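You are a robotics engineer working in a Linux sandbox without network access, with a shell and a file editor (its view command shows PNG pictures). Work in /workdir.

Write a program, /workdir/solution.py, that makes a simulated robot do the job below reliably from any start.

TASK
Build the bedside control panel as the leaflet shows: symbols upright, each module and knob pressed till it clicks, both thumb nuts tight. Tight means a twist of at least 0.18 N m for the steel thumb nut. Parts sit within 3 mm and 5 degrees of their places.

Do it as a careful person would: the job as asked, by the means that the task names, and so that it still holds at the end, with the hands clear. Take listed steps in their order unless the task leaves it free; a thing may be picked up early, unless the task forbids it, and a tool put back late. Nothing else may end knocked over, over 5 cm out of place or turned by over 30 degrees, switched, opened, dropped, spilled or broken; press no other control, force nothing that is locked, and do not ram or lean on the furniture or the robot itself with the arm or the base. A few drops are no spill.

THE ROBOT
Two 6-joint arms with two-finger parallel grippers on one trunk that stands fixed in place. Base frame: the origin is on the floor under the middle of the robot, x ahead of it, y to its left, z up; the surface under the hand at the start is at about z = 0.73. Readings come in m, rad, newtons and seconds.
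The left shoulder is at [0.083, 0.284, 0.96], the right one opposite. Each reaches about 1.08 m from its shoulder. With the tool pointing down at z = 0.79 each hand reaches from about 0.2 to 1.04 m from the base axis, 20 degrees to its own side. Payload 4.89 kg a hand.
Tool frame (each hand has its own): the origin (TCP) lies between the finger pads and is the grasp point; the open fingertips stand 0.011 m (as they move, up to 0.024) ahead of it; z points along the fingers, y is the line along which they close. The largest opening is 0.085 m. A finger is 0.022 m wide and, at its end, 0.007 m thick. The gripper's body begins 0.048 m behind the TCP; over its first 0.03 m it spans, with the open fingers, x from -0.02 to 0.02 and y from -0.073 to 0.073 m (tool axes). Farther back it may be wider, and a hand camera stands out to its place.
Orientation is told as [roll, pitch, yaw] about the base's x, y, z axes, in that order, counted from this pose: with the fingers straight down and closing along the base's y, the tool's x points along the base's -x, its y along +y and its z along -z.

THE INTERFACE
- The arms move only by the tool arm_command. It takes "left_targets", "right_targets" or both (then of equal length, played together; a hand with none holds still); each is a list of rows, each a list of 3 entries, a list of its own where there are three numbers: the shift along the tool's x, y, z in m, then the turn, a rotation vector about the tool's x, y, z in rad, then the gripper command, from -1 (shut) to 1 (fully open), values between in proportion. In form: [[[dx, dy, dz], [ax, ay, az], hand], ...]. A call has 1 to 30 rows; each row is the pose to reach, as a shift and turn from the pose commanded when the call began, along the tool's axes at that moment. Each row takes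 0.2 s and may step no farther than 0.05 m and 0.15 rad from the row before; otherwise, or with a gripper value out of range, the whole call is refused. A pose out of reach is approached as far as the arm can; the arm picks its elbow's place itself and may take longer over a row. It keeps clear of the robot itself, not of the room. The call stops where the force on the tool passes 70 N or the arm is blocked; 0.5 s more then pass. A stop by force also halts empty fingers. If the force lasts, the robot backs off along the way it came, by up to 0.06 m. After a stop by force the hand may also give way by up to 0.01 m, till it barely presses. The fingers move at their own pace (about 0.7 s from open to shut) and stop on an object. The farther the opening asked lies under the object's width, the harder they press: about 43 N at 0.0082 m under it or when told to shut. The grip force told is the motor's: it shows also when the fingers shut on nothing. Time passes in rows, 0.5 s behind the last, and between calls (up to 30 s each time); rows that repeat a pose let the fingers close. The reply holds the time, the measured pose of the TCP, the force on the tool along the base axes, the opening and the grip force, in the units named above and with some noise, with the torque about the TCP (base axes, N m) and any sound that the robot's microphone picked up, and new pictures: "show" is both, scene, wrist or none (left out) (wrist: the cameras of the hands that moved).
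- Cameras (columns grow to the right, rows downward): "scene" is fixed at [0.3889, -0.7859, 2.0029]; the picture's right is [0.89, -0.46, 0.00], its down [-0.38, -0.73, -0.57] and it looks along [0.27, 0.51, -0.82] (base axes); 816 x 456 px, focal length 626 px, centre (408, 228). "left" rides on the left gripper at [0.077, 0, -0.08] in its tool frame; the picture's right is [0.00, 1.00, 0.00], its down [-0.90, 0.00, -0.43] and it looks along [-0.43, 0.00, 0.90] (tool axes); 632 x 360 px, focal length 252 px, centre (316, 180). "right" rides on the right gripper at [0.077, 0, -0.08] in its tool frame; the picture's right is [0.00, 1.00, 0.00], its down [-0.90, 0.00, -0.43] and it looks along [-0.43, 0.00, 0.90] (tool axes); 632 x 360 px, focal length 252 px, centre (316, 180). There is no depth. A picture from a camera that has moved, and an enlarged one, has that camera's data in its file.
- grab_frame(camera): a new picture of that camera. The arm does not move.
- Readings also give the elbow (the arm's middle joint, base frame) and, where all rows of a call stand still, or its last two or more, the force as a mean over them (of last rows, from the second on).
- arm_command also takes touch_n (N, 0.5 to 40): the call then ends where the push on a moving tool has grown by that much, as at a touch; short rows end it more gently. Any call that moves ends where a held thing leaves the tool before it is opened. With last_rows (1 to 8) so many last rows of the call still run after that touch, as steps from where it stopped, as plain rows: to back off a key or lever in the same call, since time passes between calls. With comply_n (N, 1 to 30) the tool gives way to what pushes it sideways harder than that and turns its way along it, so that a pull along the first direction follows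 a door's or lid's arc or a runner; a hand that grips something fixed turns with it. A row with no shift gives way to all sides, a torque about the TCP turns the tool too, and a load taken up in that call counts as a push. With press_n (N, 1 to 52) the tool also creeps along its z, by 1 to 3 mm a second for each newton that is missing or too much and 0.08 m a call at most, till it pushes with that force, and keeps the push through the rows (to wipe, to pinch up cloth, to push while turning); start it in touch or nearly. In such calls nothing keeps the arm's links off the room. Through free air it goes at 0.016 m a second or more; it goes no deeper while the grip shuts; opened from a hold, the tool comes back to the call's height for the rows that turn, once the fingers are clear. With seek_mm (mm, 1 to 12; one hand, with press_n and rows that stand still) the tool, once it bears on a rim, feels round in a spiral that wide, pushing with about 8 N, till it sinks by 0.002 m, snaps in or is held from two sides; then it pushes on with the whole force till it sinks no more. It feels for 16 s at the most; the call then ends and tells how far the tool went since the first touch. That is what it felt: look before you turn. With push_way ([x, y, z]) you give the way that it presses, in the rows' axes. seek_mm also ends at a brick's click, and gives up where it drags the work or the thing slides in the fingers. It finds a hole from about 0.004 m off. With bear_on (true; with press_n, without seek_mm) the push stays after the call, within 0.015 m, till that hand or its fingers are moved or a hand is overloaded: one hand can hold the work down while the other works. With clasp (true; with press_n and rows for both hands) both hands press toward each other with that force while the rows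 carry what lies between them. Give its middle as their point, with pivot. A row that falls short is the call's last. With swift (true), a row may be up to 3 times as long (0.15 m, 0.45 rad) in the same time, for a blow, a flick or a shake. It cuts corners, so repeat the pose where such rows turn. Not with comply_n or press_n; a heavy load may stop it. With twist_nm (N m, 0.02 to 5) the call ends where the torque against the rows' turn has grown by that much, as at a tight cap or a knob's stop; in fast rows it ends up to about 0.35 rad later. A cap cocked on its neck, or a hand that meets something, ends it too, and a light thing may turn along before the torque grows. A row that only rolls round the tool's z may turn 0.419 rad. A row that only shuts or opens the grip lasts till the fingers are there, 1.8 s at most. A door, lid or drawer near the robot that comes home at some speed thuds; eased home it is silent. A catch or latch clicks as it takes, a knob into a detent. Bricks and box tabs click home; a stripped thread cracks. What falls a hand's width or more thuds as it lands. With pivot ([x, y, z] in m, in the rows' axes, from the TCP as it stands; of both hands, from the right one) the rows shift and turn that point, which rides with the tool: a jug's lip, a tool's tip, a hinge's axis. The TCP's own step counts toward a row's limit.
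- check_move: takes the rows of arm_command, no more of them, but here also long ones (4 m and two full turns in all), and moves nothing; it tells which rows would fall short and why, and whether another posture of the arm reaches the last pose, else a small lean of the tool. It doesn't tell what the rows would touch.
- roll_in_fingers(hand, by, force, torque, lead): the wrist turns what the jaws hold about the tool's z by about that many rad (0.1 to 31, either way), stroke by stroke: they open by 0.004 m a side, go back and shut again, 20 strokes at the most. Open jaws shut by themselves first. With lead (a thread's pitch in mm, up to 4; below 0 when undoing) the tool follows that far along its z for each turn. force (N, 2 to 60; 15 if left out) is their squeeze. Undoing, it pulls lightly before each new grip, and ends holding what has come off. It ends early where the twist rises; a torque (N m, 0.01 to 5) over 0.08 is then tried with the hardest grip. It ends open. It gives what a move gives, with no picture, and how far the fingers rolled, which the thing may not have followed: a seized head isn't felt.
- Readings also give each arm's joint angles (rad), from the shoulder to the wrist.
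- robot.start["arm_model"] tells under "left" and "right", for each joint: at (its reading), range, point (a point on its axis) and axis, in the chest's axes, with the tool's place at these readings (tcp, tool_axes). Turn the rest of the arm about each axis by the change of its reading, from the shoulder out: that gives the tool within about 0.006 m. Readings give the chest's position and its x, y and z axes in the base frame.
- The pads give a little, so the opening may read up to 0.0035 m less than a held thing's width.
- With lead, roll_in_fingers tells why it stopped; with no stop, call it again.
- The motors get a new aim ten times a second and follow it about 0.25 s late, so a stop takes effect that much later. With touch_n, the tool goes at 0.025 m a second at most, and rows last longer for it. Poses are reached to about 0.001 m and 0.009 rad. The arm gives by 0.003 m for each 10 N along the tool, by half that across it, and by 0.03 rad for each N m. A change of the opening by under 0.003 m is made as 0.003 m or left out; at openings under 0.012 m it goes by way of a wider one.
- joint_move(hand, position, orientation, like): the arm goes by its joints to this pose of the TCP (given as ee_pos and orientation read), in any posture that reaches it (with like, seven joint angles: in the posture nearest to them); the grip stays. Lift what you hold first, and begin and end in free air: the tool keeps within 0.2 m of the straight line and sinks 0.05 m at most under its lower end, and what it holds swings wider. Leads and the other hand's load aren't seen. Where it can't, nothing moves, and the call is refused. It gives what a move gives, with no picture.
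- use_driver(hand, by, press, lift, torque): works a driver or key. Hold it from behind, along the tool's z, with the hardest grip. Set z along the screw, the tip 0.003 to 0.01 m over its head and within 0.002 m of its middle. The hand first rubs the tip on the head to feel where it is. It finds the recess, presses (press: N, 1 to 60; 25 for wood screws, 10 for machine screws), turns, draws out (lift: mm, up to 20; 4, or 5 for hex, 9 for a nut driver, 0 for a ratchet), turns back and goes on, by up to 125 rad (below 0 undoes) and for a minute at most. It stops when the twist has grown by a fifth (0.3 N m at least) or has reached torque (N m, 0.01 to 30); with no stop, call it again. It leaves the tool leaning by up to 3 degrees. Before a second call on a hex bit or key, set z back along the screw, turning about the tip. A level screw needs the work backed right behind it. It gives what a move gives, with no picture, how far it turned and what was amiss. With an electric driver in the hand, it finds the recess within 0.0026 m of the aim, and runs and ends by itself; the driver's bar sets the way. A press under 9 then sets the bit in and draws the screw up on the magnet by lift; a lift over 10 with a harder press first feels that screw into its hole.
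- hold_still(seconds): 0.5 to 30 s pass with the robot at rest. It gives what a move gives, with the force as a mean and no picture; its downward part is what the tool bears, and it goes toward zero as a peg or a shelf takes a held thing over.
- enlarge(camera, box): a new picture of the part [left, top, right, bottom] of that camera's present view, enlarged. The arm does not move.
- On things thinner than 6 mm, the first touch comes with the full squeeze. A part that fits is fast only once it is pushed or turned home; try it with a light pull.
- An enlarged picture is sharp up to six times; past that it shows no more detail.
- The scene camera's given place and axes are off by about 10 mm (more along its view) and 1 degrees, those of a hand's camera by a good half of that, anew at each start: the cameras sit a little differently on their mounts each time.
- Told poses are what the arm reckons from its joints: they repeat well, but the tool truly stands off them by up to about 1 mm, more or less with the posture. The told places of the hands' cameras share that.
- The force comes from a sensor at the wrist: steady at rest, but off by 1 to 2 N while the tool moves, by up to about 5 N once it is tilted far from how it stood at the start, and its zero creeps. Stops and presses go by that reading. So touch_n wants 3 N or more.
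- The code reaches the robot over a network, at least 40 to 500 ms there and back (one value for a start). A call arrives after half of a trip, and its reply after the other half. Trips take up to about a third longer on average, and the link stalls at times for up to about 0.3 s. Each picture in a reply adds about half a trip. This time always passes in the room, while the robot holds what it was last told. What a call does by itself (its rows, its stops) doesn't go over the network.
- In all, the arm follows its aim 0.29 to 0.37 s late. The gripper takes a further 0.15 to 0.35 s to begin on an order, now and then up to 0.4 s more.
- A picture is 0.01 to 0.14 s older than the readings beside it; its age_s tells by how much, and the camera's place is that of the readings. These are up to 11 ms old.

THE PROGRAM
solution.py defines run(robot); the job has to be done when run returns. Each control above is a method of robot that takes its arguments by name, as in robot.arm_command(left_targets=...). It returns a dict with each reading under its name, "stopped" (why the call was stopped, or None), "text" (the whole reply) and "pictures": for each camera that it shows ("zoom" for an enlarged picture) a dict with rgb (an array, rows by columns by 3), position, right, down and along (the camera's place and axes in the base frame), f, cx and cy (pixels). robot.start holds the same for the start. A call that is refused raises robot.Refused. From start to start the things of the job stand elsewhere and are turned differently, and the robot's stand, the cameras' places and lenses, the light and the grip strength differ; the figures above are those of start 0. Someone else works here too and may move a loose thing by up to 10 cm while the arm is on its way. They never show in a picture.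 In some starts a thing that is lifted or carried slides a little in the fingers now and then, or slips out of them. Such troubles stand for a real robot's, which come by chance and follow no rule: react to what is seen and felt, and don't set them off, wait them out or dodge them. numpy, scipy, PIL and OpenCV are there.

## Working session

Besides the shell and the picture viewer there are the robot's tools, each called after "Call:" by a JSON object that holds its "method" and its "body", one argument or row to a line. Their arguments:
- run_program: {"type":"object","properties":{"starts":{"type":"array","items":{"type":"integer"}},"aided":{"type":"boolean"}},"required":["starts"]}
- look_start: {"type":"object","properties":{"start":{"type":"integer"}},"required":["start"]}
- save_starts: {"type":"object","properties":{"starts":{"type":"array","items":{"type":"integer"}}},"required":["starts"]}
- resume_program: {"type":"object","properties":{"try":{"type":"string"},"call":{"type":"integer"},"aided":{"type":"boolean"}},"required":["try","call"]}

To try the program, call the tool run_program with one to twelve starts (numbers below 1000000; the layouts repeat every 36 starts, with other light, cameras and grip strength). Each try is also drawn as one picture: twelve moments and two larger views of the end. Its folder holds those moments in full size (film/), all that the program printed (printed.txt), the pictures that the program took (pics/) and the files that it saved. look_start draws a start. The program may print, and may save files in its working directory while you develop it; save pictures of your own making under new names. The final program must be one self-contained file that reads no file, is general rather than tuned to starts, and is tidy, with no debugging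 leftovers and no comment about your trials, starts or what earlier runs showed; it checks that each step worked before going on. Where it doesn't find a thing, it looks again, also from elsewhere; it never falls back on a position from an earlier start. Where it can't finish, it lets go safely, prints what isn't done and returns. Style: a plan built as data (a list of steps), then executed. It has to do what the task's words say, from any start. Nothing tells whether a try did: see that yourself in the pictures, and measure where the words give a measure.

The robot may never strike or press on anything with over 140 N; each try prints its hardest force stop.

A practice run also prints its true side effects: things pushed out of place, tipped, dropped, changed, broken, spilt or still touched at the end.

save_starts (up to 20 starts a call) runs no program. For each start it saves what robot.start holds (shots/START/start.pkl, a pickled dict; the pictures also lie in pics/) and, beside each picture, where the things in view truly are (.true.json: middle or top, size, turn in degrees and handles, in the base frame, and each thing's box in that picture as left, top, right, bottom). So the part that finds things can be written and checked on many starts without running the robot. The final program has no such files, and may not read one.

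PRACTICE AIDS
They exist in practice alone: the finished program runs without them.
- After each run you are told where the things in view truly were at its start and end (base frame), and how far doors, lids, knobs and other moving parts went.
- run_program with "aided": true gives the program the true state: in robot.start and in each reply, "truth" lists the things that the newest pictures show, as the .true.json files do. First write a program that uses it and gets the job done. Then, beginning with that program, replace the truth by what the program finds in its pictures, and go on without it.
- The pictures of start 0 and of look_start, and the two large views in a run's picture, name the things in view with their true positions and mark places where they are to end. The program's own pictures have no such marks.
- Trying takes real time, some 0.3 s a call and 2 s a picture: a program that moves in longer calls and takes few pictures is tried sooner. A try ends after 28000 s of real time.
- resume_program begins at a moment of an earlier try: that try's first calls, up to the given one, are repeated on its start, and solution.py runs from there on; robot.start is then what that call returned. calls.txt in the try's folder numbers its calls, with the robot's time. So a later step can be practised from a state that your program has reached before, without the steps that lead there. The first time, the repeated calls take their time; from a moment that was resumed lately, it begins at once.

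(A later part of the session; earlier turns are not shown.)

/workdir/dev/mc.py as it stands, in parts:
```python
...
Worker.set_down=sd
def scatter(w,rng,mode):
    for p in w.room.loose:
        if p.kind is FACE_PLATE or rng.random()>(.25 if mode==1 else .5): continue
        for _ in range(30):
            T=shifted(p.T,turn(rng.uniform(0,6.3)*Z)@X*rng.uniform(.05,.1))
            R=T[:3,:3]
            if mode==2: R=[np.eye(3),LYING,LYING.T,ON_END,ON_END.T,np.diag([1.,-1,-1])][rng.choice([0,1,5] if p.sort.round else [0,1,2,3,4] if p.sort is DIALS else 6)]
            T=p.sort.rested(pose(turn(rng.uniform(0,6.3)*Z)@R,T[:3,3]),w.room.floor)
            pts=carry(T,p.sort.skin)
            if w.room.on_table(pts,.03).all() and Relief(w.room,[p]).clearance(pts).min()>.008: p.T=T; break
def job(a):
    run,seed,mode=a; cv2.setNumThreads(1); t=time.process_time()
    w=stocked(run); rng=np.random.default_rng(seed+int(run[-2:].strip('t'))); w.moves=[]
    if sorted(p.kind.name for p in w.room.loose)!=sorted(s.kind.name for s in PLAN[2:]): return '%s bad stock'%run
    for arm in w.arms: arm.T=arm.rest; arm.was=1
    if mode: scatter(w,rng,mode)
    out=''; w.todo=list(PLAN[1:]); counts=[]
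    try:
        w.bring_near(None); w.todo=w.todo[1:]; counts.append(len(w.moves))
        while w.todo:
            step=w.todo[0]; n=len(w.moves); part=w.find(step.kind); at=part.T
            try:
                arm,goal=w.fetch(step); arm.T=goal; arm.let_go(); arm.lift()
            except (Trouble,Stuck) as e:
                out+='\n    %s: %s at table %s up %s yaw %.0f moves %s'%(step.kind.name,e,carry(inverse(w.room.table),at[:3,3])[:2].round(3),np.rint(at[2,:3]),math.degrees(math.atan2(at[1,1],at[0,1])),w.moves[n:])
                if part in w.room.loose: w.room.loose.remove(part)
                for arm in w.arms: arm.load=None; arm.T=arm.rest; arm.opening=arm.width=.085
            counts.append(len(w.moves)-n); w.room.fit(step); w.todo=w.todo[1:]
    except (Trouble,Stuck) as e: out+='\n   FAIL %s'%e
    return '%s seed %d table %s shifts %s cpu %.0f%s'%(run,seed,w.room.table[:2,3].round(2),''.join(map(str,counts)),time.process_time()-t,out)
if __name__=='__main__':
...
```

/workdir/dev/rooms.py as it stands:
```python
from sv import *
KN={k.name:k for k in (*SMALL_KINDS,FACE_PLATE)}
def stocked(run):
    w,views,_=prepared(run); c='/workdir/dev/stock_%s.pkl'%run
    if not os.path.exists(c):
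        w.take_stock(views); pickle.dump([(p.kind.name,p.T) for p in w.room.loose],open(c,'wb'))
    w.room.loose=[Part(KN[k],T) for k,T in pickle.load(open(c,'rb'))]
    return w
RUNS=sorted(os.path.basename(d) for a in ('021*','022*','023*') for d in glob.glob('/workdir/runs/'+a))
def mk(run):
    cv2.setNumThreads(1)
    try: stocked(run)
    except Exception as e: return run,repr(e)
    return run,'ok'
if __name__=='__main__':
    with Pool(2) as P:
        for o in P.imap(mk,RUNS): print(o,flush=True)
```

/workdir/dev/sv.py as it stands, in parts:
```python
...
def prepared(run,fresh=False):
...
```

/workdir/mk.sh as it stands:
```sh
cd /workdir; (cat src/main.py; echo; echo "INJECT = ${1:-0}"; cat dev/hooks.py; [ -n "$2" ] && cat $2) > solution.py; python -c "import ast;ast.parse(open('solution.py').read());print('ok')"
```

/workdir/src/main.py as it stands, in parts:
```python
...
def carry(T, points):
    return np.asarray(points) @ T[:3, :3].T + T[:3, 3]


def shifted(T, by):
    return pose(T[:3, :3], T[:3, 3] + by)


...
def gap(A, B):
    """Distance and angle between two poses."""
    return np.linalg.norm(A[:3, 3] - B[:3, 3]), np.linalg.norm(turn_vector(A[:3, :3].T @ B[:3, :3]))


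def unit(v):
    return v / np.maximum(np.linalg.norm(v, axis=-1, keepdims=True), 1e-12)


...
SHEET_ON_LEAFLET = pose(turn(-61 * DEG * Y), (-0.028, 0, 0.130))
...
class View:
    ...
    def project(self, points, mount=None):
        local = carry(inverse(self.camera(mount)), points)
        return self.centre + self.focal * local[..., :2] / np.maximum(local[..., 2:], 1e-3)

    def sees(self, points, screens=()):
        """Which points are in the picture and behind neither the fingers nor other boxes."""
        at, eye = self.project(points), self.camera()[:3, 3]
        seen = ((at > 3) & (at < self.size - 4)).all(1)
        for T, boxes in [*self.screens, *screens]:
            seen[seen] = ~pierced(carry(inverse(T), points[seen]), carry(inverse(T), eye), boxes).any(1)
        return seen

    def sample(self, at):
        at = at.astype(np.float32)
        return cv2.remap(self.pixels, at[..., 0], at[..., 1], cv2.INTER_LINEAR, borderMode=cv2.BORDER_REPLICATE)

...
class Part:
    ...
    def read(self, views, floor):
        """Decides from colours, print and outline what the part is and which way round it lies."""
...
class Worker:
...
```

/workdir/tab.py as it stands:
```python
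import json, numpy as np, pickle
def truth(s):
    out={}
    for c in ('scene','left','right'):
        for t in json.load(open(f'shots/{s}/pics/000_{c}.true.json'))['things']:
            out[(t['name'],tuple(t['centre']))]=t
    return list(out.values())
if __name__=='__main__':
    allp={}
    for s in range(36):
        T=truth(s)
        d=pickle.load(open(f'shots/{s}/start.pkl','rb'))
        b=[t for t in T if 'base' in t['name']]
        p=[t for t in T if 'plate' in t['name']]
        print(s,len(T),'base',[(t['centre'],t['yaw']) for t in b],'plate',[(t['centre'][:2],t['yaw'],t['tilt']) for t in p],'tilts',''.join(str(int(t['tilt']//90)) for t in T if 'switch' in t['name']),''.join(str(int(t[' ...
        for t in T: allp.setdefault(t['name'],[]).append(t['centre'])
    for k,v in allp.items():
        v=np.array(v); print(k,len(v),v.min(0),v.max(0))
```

```bash
cd /workdir; grep -v "lower from" runs/038_start215/log.txt | cut -c1-210 | sed -n 22,90p
```

```text
[57 298] STEP snap_in socket module cpu 37 mem 234
[59 329]     l {} [0.4509, 0.3699, 1.0011] F [-0.3, -0.4, 0.0] Tz 0.02 w 0.0047   
[61 338]     l {'touch_n': 4} [1.1024, 0.1884, 0.7809] F [-0.7, -1.1, 3.7] Tz 0.1 w 0.0047 stopped in row 19 (left hand): the force on the tool changed by as much as was asked; the commanded pose now lies on th
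[62 342]    after drag (1.0241 0.2050 0.7809) -7.1
[70 352] stock 15 cpu 61
[70 352]       reading lamp switch (0.8657 0.2872 0.7403) up[-1  0  0] sup 0.93 [1.8, 5.6]
[70 352]       master switch (0.9375 0.1683 0.7405) up[-1  0  0] sup 0.90 [3.7, 8.0]
[70 352]       socket module (1.0561 0.2037 0.7427) up[0 0 1] sup 0.96 [-5.5, 3.3]
[70 352]   dragged (1.1025 0.1886 0.7811) [ 0.75 -0.34 -0.57] [-0.078  0.017  0.   ]
[72 375]    inspect WIDE sup 0.95 d [-0.2  0.3 -0.1] w [0. 0. 0.] (1.0558 0.2041 0.7429)
[72 375]    read True socket module (1.0558 0.2041 0.7429) up[0 0 1] sup 0.95 [-2.4, 7.5]
[73 380]     l {'touch_n': 6} [1.0472, 0.2128, 0.755] F [0.5, -0.5, 3.2] Tz -0.04 w 0.0535   
[74 382]     l {} [1.047, 0.2128, 0.7552] F [0.5, -0.5, 3.1] Tz -0.03 w 0.0445   
[75 384]   picked socket module left cost 1.2 hold z [-0.71  0.   -0.71] y [0. 1. 0.] up [-0. -0.  1.]
[78 393]    measure_load WIDE sup 0.98 d [-0.   0.2  2. ] w [0.  1.1 0.3] (0.7250 0.3496 0.8113)
[78 393]    measure_load WIDE sup 0.98 d [-0.   0.2  2. ] w [0.  1.  0.2] (0.7250 0.3496 0.8113)
[78 393]    measure_load WIDE sup 0.97 d [-0.6  0.2  0.9] w [ 0.  -0.8  0.2] (0.7247 0.3492 0.8123)
[78 393]    measure_load WIDE sup 0.98 d [-2.   0.2 -1.5] w [-0.2 -8.3  0.5] (0.7237 0.3481 0.8148)
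[78 393]    measure_load WIDE sup 0.87 d [-1.2  0.3 -0.2] w [ 0.2 -4.  -0.1] (0.7243 0.3487 0.8134)
[79 398]     l {'touch_n': 4} [0.7175, 0.3413, 0.7556] F [-3.4, -0.9, 0.5] Tz -0.2 w 0.0445 stopped in row 21 (left hand): the force on the tool changed by as much as was asked; the commanded pose now lies on t
[80 400]     l {} [0.7175, 0.3412, 0.7556] F [-3.4, -1.1, -0.2] Tz -0.19 w 0.052   
[81 401]   set down (0.7250 0.3500 0.7429)
[83 403]    inspect WIDE sup 0.98 d [-0.6 -0.6 -0.1] w [ 0.  0. -0.] (0.7249 0.3500 0.7429)
[83 403]    read True socket module (0.7249 0.3500 0.7429) up[0 0 1] sup 0.98 [-2.5, 4.1]
[84 408]     l {'touch_n': 6} [0.7248, 0.3503, 0.7685] F [-0.1, -0.2, 0.6] Tz 0.02 w 0.0553   
[85 410]     l {} [0.7249, 0.3503, 0.7687] F [-0.5, -0.1, 3.3] Tz 0.01 w 0.0445   
[86 411]   picked socket module left cost 0.9 hold z [-0. -0. -1.] y [0. 1. 0.] up [0. 0. 1.]
[88 416]    measure_base PANEL sup 0.97 d [ 0.1 -0.7  0.1] w [ 0.  -0.   0.1] (0.7684 -0.0741 0.7290)
[89 416]    measure_load WIDE sup 0.96 d [ 0.3 -0.5  0.5] w [ 0.1 -0.5  0.1] (0.7870 -0.1110 0.8108)
[89 416]    measure_load WIDE sup 0.94 d [ 0.3 -0.5  0.5] w [ 0.1 -0.5  0.1] (0.7870 -0.1110 0.8108)
[89 416]    measure_load WIDE sup 0.95 d [ 0.6 -0.5  0.1] w [-0.  -0.3 -0. ] (0.7867 -0.1109 0.8112)
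[89 416]    measure_load WIDE sup 0.95 d [ 0.6 -0.5  0.2] w [ 0.  -0.3  0. ] (0.7868 -0.1109 0.8111)
[89 416]    measure_load WIDE sup 0.95 d [ 0.6 -0.5  0.1] w [-0.  -0.3  0. ] (0.7868 -0.1109 0.8112)
[90 416]    hand print socket 0.44
[90 416]    hand print socket 0.44
[90 416]    hand print socket 0.44
[91 420]     l {'touch_n': 6} [0.7905, -0.1105, 0.7994] F [-1.0, -0.3, 0.7] Tz 0.02 w 0.0445   
[92 422]     l {'touch_n': 4} [0.7907, -0.1104, 0.7898] F [0.1, 0.0, 1.2] Tz 0.02 w 0.0445 stopped in row 6 (left hand): the force on the tool changed by as much as was asked; the commanded pose now lies on the
[93 424]     l {'press_n': 26} [0.7907, -0.1105, 0.7804] F [-7.0, 4.3, 25.3] Tz 0.07 w 0.0445  snap 
[94 426]     l {} [0.7907, -0.1105, 0.7804] F [-0.2, 0.0, 0.3] Tz 0.03 w 0.0525   
[97 429]    sits WIDE sup 0.94 d [ 0.4 -0.4 -5.4] w [ 0.1 -0.4 -0. ] (0.7901 -0.1113 0.7543)
[97 429] TROUBLE the work ends None 
[99 434] END cpu 63
```

```bash
cd /workdir; cp src/main.py dev/main_v7.py; show(){ awk -v a=$2 -v b=$3 '{n=substr($1,2)+0; if(n>=a&&n<=b)print}' runs/$1/log.txt | cut -c1-175; echo; }; show 036_start224 230 262; show 036_start225 125 142; show 036_start211 168 178
```

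```text
[230 580]     l {} [0.5994, -0.1755, 0.7689] F [0.4, 0.2, 0.4] Tz 0.03 w 0.0444   
[231 582]   picked master switch left cost 0.3 hold z [-0. -0. -1.] y [-0. -1.  0.] up [0. 0. 1.]
[234 588]    measure_base PANEL sup 0.81 d [ 0.8  0.2 -0.2] w [-0.  -0.  -0.1] (0.6250 0.0200 0.7286)
[235 588]    measure_load SWITCH sup 0.71 d [-0.1  0.3  0.7] w [-0.1  1.7  0.2] (0.5881 -0.0160 0.8129)
[235 588]    measure_load SWITCH sup 0.72 d [0.2 0.3 0.4] w [-0.1 -1.7  0.1] (0.5884 -0.0159 0.8133)
[235 588]    measure_load SWITCH sup 0.71 d [-0.1  0.3  0.8] w [-0.1  1.7  0.2] (0.5880 -0.0160 0.8129)
[235 588]    measure_load SWITCH sup 0.67 d [-1.4  0.2 -6.9] w [-0.1 12.3  0.4] (0.5867 -0.0160 0.8205)
[235 588]    measure_load SWITCH sup 0.76 d [-0.7 -0.5 -1.1] w [-0.3 37.   0.1] (0.5874 -0.0152 0.8148)
[236 588]    hand print master 0.88
[236 588]    hand print privac 0.62
[236 588]    hand print master 0.88
[236 588]    hand print night  0.41
[237 594]     l {'touch_n': 6} [0.5889, -0.0159, 0.7995] F [0.2, -0.1, -0.4] Tz 0.0 w 0.0444   
[237 594]     lower from [  1.2   0.1 -40.3] short 0.3 off [-0.  -0.2] 0.1 deg
[238 596]     l {'touch_n': 4} [0.5881, -0.0154, 0.7928] F [0.0, 0.0, -0.7] Tz 0.0 w 0.0444 stopped in row 4 (left hand): the force on the tool changed by as much as was asked
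[238 596]     lower from [  0.    0.2 -20.3] short 13.6 off [-0.8  0.3] 0.1 deg
[239 603]     l {'press_n': 26, 'seek_mm': 4} [0.5846, -0.0151, 0.7807] F [0.9, -0.9, -0.3] Tz -0.05 w 0.0444 stopped in row 3 (left hand): it sank and bears again, or is held
[240 605]     l {} [0.5846, -0.0151, 0.7811] F [0.5, 0.3, -0.4] Tz 0.01 w 0.0521   
[242 606]    sits SWITCH sup 0.54 d [ 1.8 -1.1  6.6] w [ 0.3 -0.6  0.2] (0.5904 -0.0171 0.7658)
[242 606] TROUBLE the master switch does not show on its seat (0.5885 -0.0160 0.7546) 
[248 618] stock 11 cpu 118
[248 618]       thermostat module (0.4149 0.0481 0.7508) up[ 0  0 -1] sup 0.57 [13.8, 13.8]
[250 634]    measure_base PANEL sup 0.82 d [-1.9 -0.3  0.3] w [-0.  -0.  -0.5] (0.6230 0.0196 0.7291)
[251 634]    sits SWITCH sup 0.80 d [ 1.9  0.2 -4.2] w [ 0.1 -0.6  0.5] (0.5882 -0.0158 0.7556)
[253 639]     l {'touch_n': 5} [0.5862, -0.0163, 0.7947] F [0.0, -0.2, 0.7] Tz 0.0 w 0.0161 stopped in row 11 (left hand): the force on the tool changed by as much as was aske
[253 639]     lower from [  0.3   0.4 -32. ] short 4.0 off [-0.1 -0.3] 0.3 deg
[254 642]     l {'press_n': 30} [0.5862, -0.0166, 0.7945] F [-5.0, 1.6, 28.3] Tz 0.02 w 0.0163   
[256 645] STEP snap_in night light switch cpu 118 mem 235
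[259 652]    inspect SWITCH sup 0.91 d [0.6 0.4 0.8] w [-0.  0.  0.] (0.8986 -0.1319 0.7402)
[259 652]    read True night light switch (0.8986 -0.1319 0.7401) up[1 0 0] sup 0.91 [2.9, 8.6]
[260 658]     r {'touch_n': 6} [0.89, -0.1437, 0.7559] F [1.3, -0.7, -0.9] Tz 0.18 w 0.0552   
[260 658]     lower from [  1.1   0.6 -65. ] short 0.4 off [0.9 0.3] 0.1 deg
[261 660]     r {} [0.89, -0.1437, 0.7561] F [0.6, -1.1, -1.5] Tz 0.16 w 0.0444   
[262 662]   picked night light switch right cost 1.0 hold z [-0.71  0.   -0.71] y [0. 1. 0.] up [0. 0. 1.]

[127 323]     r {'touch_n': 4} [0.7583, -0.0801, 0.7794] F [1.3, -0.2, 0.9] Tz 0.02 w 0.0852   
[127 323]     lower from [  0.6  -0.1 -40. ] short -0.1 off [0.1 0.6] 0.3 deg
[128 325]     r {} [0.7586, -0.0803, 0.7798] F [0.9, 0.0, 2.3] Tz 0.02 w 0.0459   
[129 327]     r {'touch_n': 10} [0.7591, -0.0806, 0.7993] F [0.6, -0.1, -0.9] Tz 0.0 w 0.0459   
[132 336]     r {'touch_n': 4} [0.4755, -0.1743, 0.7662] F [-0.3, 0.0, 0.9] Tz 0.03 w 0.0456 stopped in row 17 (right hand): the force on the tool changed by as much as was as
[132 336]     lower from [   0.2   -0.9 -113.1] short 26.1 off [0.5 0.7] 0.2 deg
[133 338]     r {} [0.4754, -0.1743, 0.7662] F [0.0, -0.3, -0.3] Tz 0.02 w 0.054   
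[140 350] stock 15 cpu 107
[140 350]       thermostat knob (0.5274 -0.3149 0.7362) up[0 0 1] sup 0.94 [2.7, 12.5]
[140 350]       maid call switch (0.5988 -0.1050 0.7397) up[-1  0  0] sup 0.87 [5.3, 11.6]
[140 350]       charger module (0.4752 -0.1780 0.7424) up[0 0 1] sup 0.95 [-4.3, 7.2]
[140 350]   set down (0.4750 -0.1750 0.7537)
[140 350] TROUBLE the charger module did not click None 
[142 384]    measure_base PANEL sup 0.93 d [ 0.5 -0.   0.2] w [ 0.  0. -0.] (0.7274 -0.0520 0.7288)

[168 344]     l {} [0.8006, 0.1996, 0.7678] F [-0.1, 0.5, 0.4] Tz 0.02 w 0.0444   
[169 345]   picked ceiling light switch left cost 0.4 hold z [-0. -0. -1.] y [0. 1. 0.] up [0. 0. 1.]
[172 353]    measure_base PANEL sup 0.77 d [ 0.1 -0.2 -0.4] w [-0. -0. -0.] (0.6454 -0.0736 0.7285)
[173 353]    measure_load SWITCH sup 0.63 d [ 0.  -0.5  0.8] w [-0.   4.7  0.1] (0.7093 -0.0393 0.8139)
[173 353]    measure_load SWITCH sup 0.63 d [ 0.  -0.5  0.8] w [0.  4.6 0.1] (0.7092 -0.0393 0.8139)
[173 353]    measure_load SWITCH sup 0.80 d [ 2.9 -1.1 -4. ] w [-0.2  3.1  0.1] (0.7122 -0.0387 0.8187)
[173 353]    measure_load SWITCH sup 0.78 d [ 2.8 -1.  -3.9] w [0.1 3.  0.3] (0.7120 -0.0388 0.8186)
[173 353]    measure_load SWITCH sup 0.80 d [ 2.9 -1.2 -4. ] w [-0.   2.9  0.2] (0.7121 -0.0387 0.8187)
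[174 353]    hand print ceilin 0.48
[174 353]    hand print ceilin 0.48
[175 358]     l {'touch_n': 6} [0.7087, -0.0412, 0.7937] F [-0.2, 1.2, 2.3] Tz 0.01 w 0.0444   
[175 358]     lower from [ -1.5  -1.6 -46. ] short 0.3 off [0.6 0.2] 0.4 deg
[176 359]     l {'touch_n': 4} [0.7075, -0.0408, 0.7936] F [-0.1, 0.4, 1.1] Tz 0.0 w 0.0444 stopped in row 3 (left hand): the force on the tool changed by as much as was asked
[176 359]     lower from [ -0.6  -0.2 -20.3] short 20.2 off [-0.6  0.6] 0.4 deg
[177 366]     l {'press_n': 26, 'seek_mm': 4} [0.7064, -0.0378, 0.7933] F [-0.2, -1.1, 0.5] Tz -0.01 w 0.0444 stopped in row 3 (left hand): it sank and bears again, or is held
[177 366] TROUBLE the ceiling light switch did not go in None 
```

```bash
cd /workdir; show(){ awk -v a=$2 -v b=$3 '{n=substr($1,2)+0; if(n>=a&&n<=b)print}' runs/$1/log.txt | cut -c1-185; echo; }; show 036_start225 104 126; ls runs/036_start225/f01[12]*; ls runs/036_start211/f017*;  ls runs/036_start224/f024*
```

```text
[104 247]    inspect WIDE sup 0.86 d [ 1.2 -0.2 -0.1] w [-0.  -0.  -0.4] (0.6025 0.2068 0.7426)
[104 247]    read True charger module (0.6025 0.2068 0.7426) up[0 0 1] sup 0.86 [-1.7, 10.5]
[105 252]     r {'touch_n': 6} [0.6027, 0.2072, 0.768] F [0.0, -0.1, 0.4] Tz 0.0 w 0.0543   
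[105 252]     lower from [  1.7   0.2 -50.4] short 0.4 off [0.2 0.4] 0.3 deg
[106 255]     r {} [0.6027, 0.2072, 0.7683] F [-0.4, -0.4, 0.2] Tz 0.01 w 0.0444   
[107 256]   picked charger module right cost 0.2 hold z [-0. -0. -1.] y [0. 1. 0.] up [0. 0. 1.]
[109 260]    measure_base PANEL sup 0.92 d [ 1.  -0.3  0.1] w [0.  0.  0.1] (0.7273 -0.0517 0.7288)
[110 260]    measure_load WIDE sup 0.55 d [-0.1  0.  -4.3] w [ 0.7  0.7 -0.2] (0.7565 -0.0801 0.8168)
[110 260]    measure_load WIDE sup 0.79 d [-0.2  0.3 -2.2] w [  0.2 -15.8  -0.8] (0.7568 -0.0802 0.8147)
[110 260]    measure_load WIDE sup 0.69 d [-2.3  0.1 -1.6] w [ 0.3 -3.4 -0.4] (0.7564 -0.0823 0.8140)
[110 260]    measure_load WIDE sup 0.83 d [-0.5 -0.2 -2. ] w [  0.5 -14.8  -0.2] (0.7562 -0.0805 0.8144)
[110 260]    measure_load WIDE sup 0.78 d [ 5.9  0.1 -7.8] w [  0.5 -24.3  -0.3] (0.7572 -0.0741 0.8202)
[112 263]     r {} [0.7573, -0.0809, 0.8381] F [0.0, 0.3, -0.1] Tz 0.02 w 0.0 stopped in row 1 (right hand): the held thing left the tool; the commanded pose is now the measured one  
[112 263] TROUBLE the charger module slipped out of the fingers (0.7564 -0.0802 0.8382) 
[113 264]     r {} [0.7574, -0.081, 0.8381] F [0.2, -0.2, -0.2] Tz 0.02 w 0.0099   
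[119 276] stock 14 cpu 75
[119 276]       fan speed knob (0.8520 0.0212 0.7362) up[0 0 1] sup 0.85 [2.6, 12.3]
[119 276]       maid call switch (0.5972 -0.1053 0.7392) up[-1  0  0] sup 0.87 [5.3, 11.6]
[119 276]       reading lamp switch (0.8672 -0.0458 0.7400) up[-1  0  0] sup 0.88 [3.2, 7.1]
[119 276]       steel thumb nut (0.8216 -0.2295 0.7354) up[0 0 1] sup 0.88 [-3.1, 6.5]
[119 276]       steel thumb nut (0.7003 -0.2284 0.7355) up[0 0 1] sup 0.79 [-1.9, 7.5]
[121 309]    measure_base PANEL sup 0.94 d [-0.4 -0.3  0.3] w [ 0.  -0.   0.1] (0.7269 -0.0520 0.7290)
[122 309]    sits WIDE sup 0.71 d [-0.  -1.1  1.8] w [0.2 0.3 0.1] (0.7582 -0.0818 0.7615)
[124 314]     r {'touch_n': 5} [0.7583, -0.0798, 0.8066] F [-0.2, 0.0, 1.8] Tz 0.02 w 0.0165 stopped in row 6 (right hand): the force on the tool changed by as much as was asked; the co
[124 314]     lower from [  0.5   0.4 -32.4] short 16.0 off [0.1 0.9] 0.3 deg

runs/036_start225/f0110_26.jpg
runs/036_start225/f0110_27.jpg
runs/036_start225/f0110_28.jpg
runs/036_start225/f0110_29.jpg
runs/036_start225/f0110_30.jpg
runs/036_start225/f0121_31.jpg
runs/036_start225/f0122_32.jpg
runs/036_start211/f0172_56.jpg
runs/036_start211/f0173_57.jpg
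runs/036_start211/f0173_58.jpg
runs/036_start211/f0173_59.jpg
runs/036_start211/f0173_60.jpg
runs/036_start211/f0173_61.jpg
runs/036_start224/f0242_83.jpg
```

```bash
cd /workdir/dev; export OMP_NUM_THREADS=1 OPENBLAS_NUM_THREADS=1; cat > t46.py <<'E'
from sv import *
runs={}
for c in sorted(glob.glob('cache_*.pkl')):
    r=c[6:-4]; runs[int(r.split('start')[1])%36]=r
for d in sorted(glob.glob('/workdir/runs/036*')):
    r=os.path.basename(d); runs.setdefault(int(r.split('start')[1])%36,r)
print(sorted(runs))
def job(run):
    cv2.setNumThreads(1)
    w,views,_=prepared(run); T=w.room.leaflet@SHEET_ON_LEAFLET
    a,b=np.mgrid[.148:-.148:-.001,.21:-.21:-.001]; P=carry(T,np.dstack([a,b,0*a]))
    best=max(views,key=lambda v:v.sees(P[::10,::10].reshape(-1,3)).mean()**4*(T[:3,2]@unit(v.told[:3,3]-T[:3,3]))/np.linalg.norm(v.told[:3,3]-T[:3,3]))
    im=best.sample(best.project(P)).clip(0,255).astype(np.uint8)
    cv2.putText(im,run,(4,14),0,.5,(255,0,0),1); return im
with Pool(2) as P: ims=P.map(job,[runs[k] for k in sorted(runs)])
ims+= [ims[0]*0]*(-len(ims)%6)
cv2.imwrite('/workdir/v/leaf.png',cv2.resize(np.vstack([np.hstack(ims[i:i+6]) for i in range(0,len(ims),6)]),None,fx=.75,fy=.75,interpolation=cv2.INTER_AREA)[...,::-1])
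E
timeout 560 python t46.py
```

```text
[0, 1, 2, 3, 4, 5, 6, 7, 8, 9, 10, 11, 12, 13, 14, 15, 16, 17, 18, 19, 20, 21, 22, 23, 24, 25, 26, 27, 28, 29, 30, 31, 32, 33, 34, 35]
```

View /workdir/v/leaf.png

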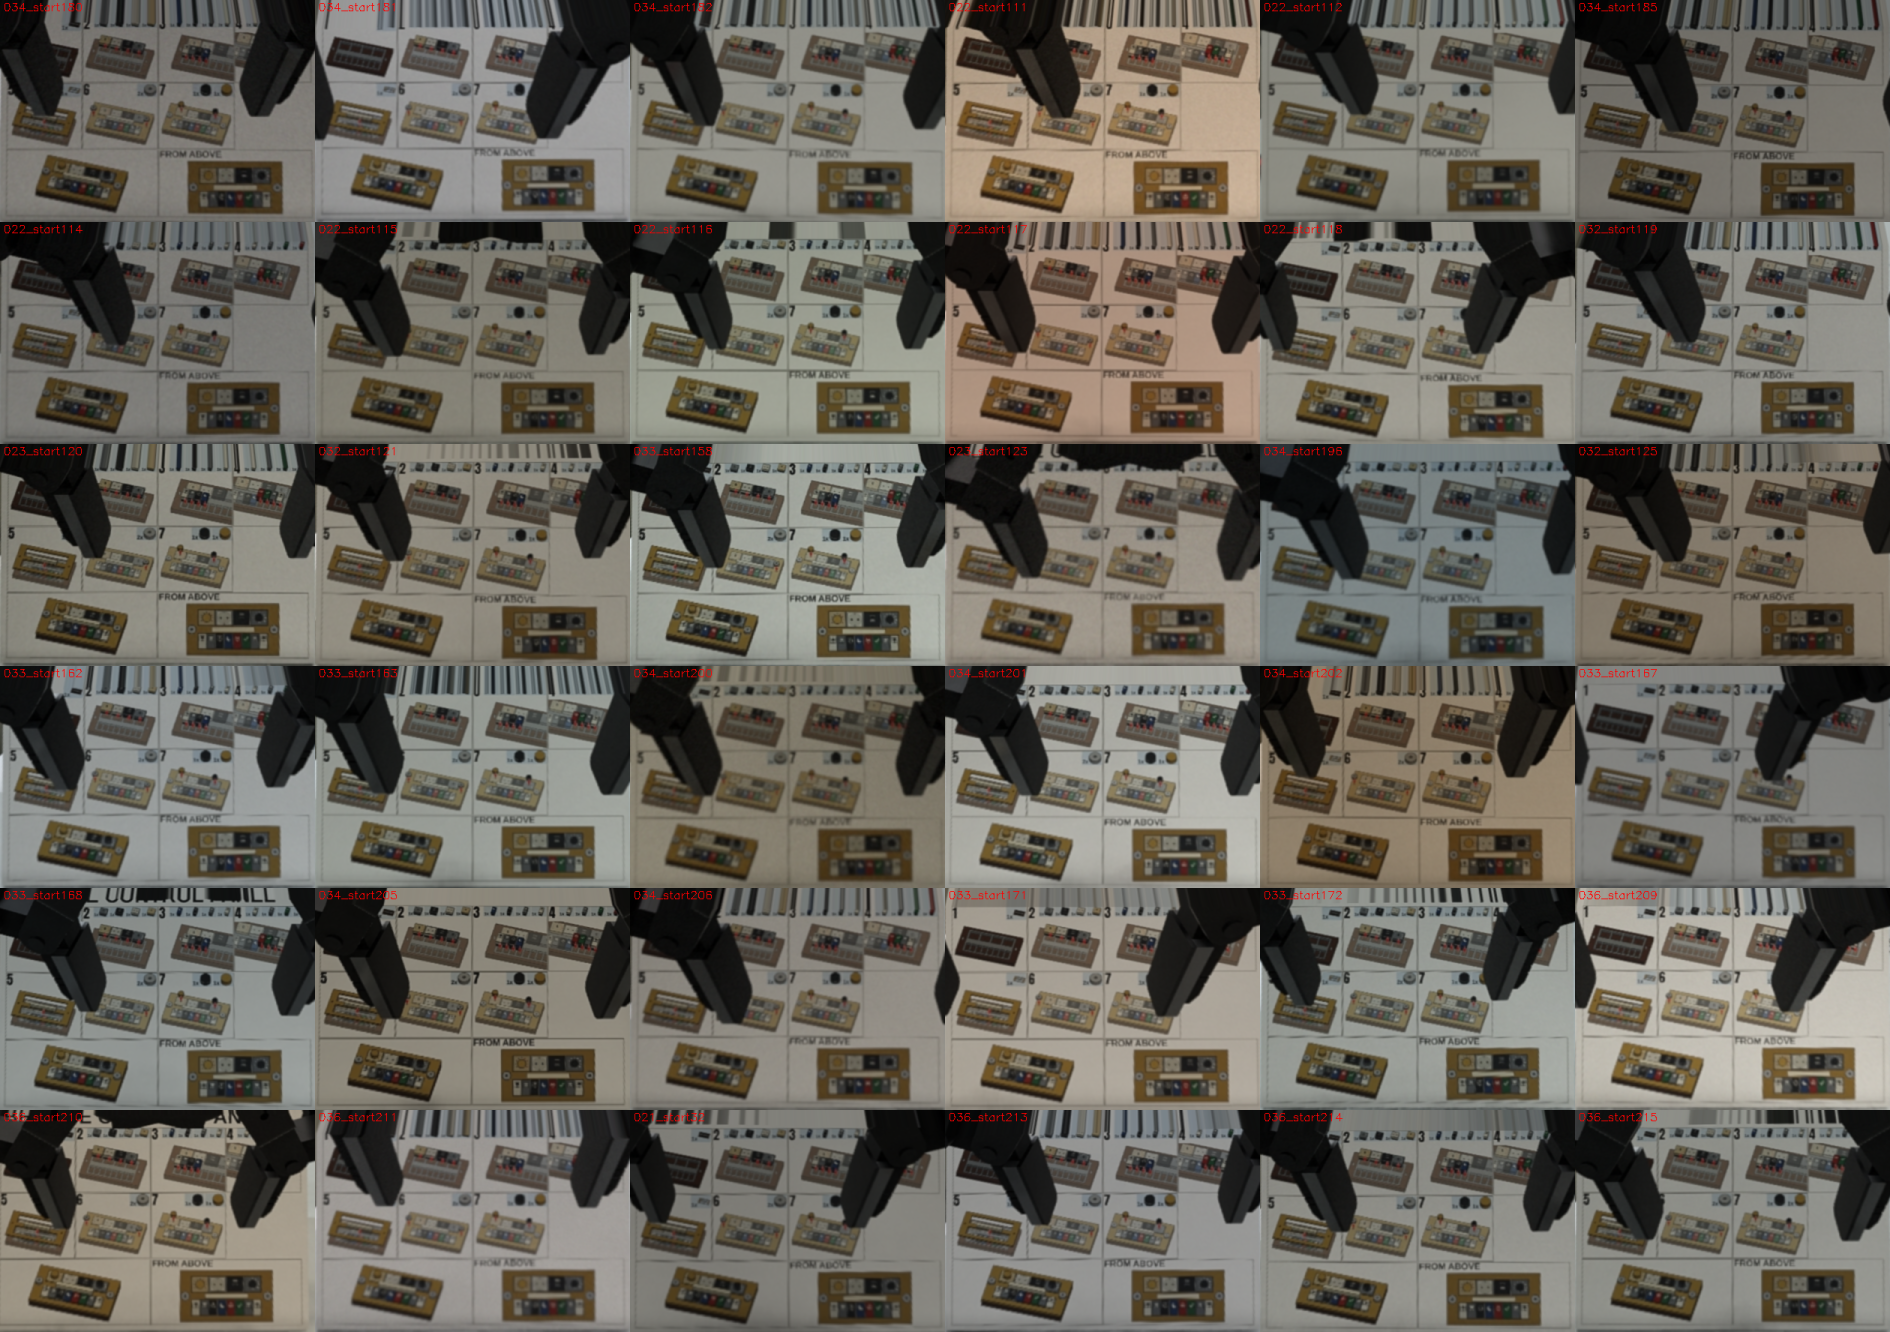

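```bash
cd /workdir/dev; export OMP_NUM_THREADS=1 OPENBLAS_NUM_THREADS=1; python - <<'E'
s=open('mc.py').read()
s=s.replace("def scatter(","""_dn=Worker.draw_near
def dn(self,arm,T,way):
    p=min(self.room.loose,key=lambda p:gap(p.T,T)[0]); self.drags=getattr(self,'drags','')+' drag %s %.0f'%(p.kind.name,1000*np.linalg.norm((p.T-T)[:2,3])); _dn(self,arm,T,way); p.T=shifted(p.T,way)
Worker.draw_near=dn
def scatter(""",1).replace("time.process_time()-t,out)","time.process_time()-t,getattr(w,'drags','')+out)")
open('mc.py','w').write(s)
E
timeout 570 python mc.py '[1,2,3,4,5,6,7,8]' 1 034_start206 034_start185 036_start215
```

```text
034_start185 seed 1 table [ 0.86 -0.02] shifts 001122011211100000 cpu 6
034_start206 seed 1 table [ 0.86 -0.02] shifts 011001111122101101 cpu 9 drag ceiling light switch 16
036_start215 seed 1 table [ 0.81 -0.06] shifts 011111111111200010 cpu 6
034_start185 seed 2 table [ 0.86 -0.02] shifts 101100011211200000 cpu 6
034_start206 seed 2 table [ 0.86 -0.02] shifts 011001121122201101 cpu 11 drag maid call switch 9
036_start215 seed 2 table [ 0.81 -0.06] shifts 011011111121200010 cpu 6
034_start185 seed 3 table [ 0.86 -0.02] shifts 101100011211200000 cpu 7
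034_start206 seed 3 table [ 0.86 -0.02] shifts 011001211121101101 cpu 7
036_start215 seed 3 table [ 0.81 -0.06] shifts 011012111211100000 cpu 6
034_start185 seed 4 table [ 0.86 -0.02] shifts 101100011211200000 cpu 6
034_start206 seed 4 table [ 0.86 -0.02] shifts 011001111122101101 cpu 7
036_start215 seed 4 table [ 0.81 -0.06] shifts 011012111111100000 cpu 6
034_start185 seed 5 table [ 0.86 -0.02] shifts 101100011211200000 cpu 10 drag charger module 11
034_start206 seed 5 table [ 0.86 -0.02] shifts 010011121120101101 cpu 9
    ceiling light switch: no grip reaches a stray part at table [0.294 0.267] up [1. 0. 0.] yaw -79 moves []
036_start215 seed 5 table [ 0.81 -0.06] shifts 011011111111200000 cpu 6
034_start185 seed 6 table [ 0.86 -0.02] shifts 101100011211100000 cpu 6
034_start206 seed 6 table [ 0.86 -0.02] shifts 011001111122101101 cpu 7
036_start215 seed 6 table [ 0.81 -0.06] shifts 011012121112100000 cpu 6
034_start185 seed 7 table [ 0.86 -0.02] shifts 000101012211200000 cpu 8 drag privacy switch 15
034_start206 seed 7 table [ 0.86 -0.02] shifts 011001211111101101 cpu 6
036_start215 seed 7 table [ 0.81 -0.06] shifts 011011111111200010 cpu 9 drag socket module 17
034_start185 seed 8 table [ 0.86 -0.02] shifts 101100012221200100 cpu 7
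034_start206 seed 8 table [ 0.86 -0.02] shifts 011011121122101101 cpu 8
036_start215 seed 8 table [ 0.81 -0.06] shifts 011011111111200010 cpu 6
```

```bash
cd /workdir; sh mk.sh
```

```text
ok
```

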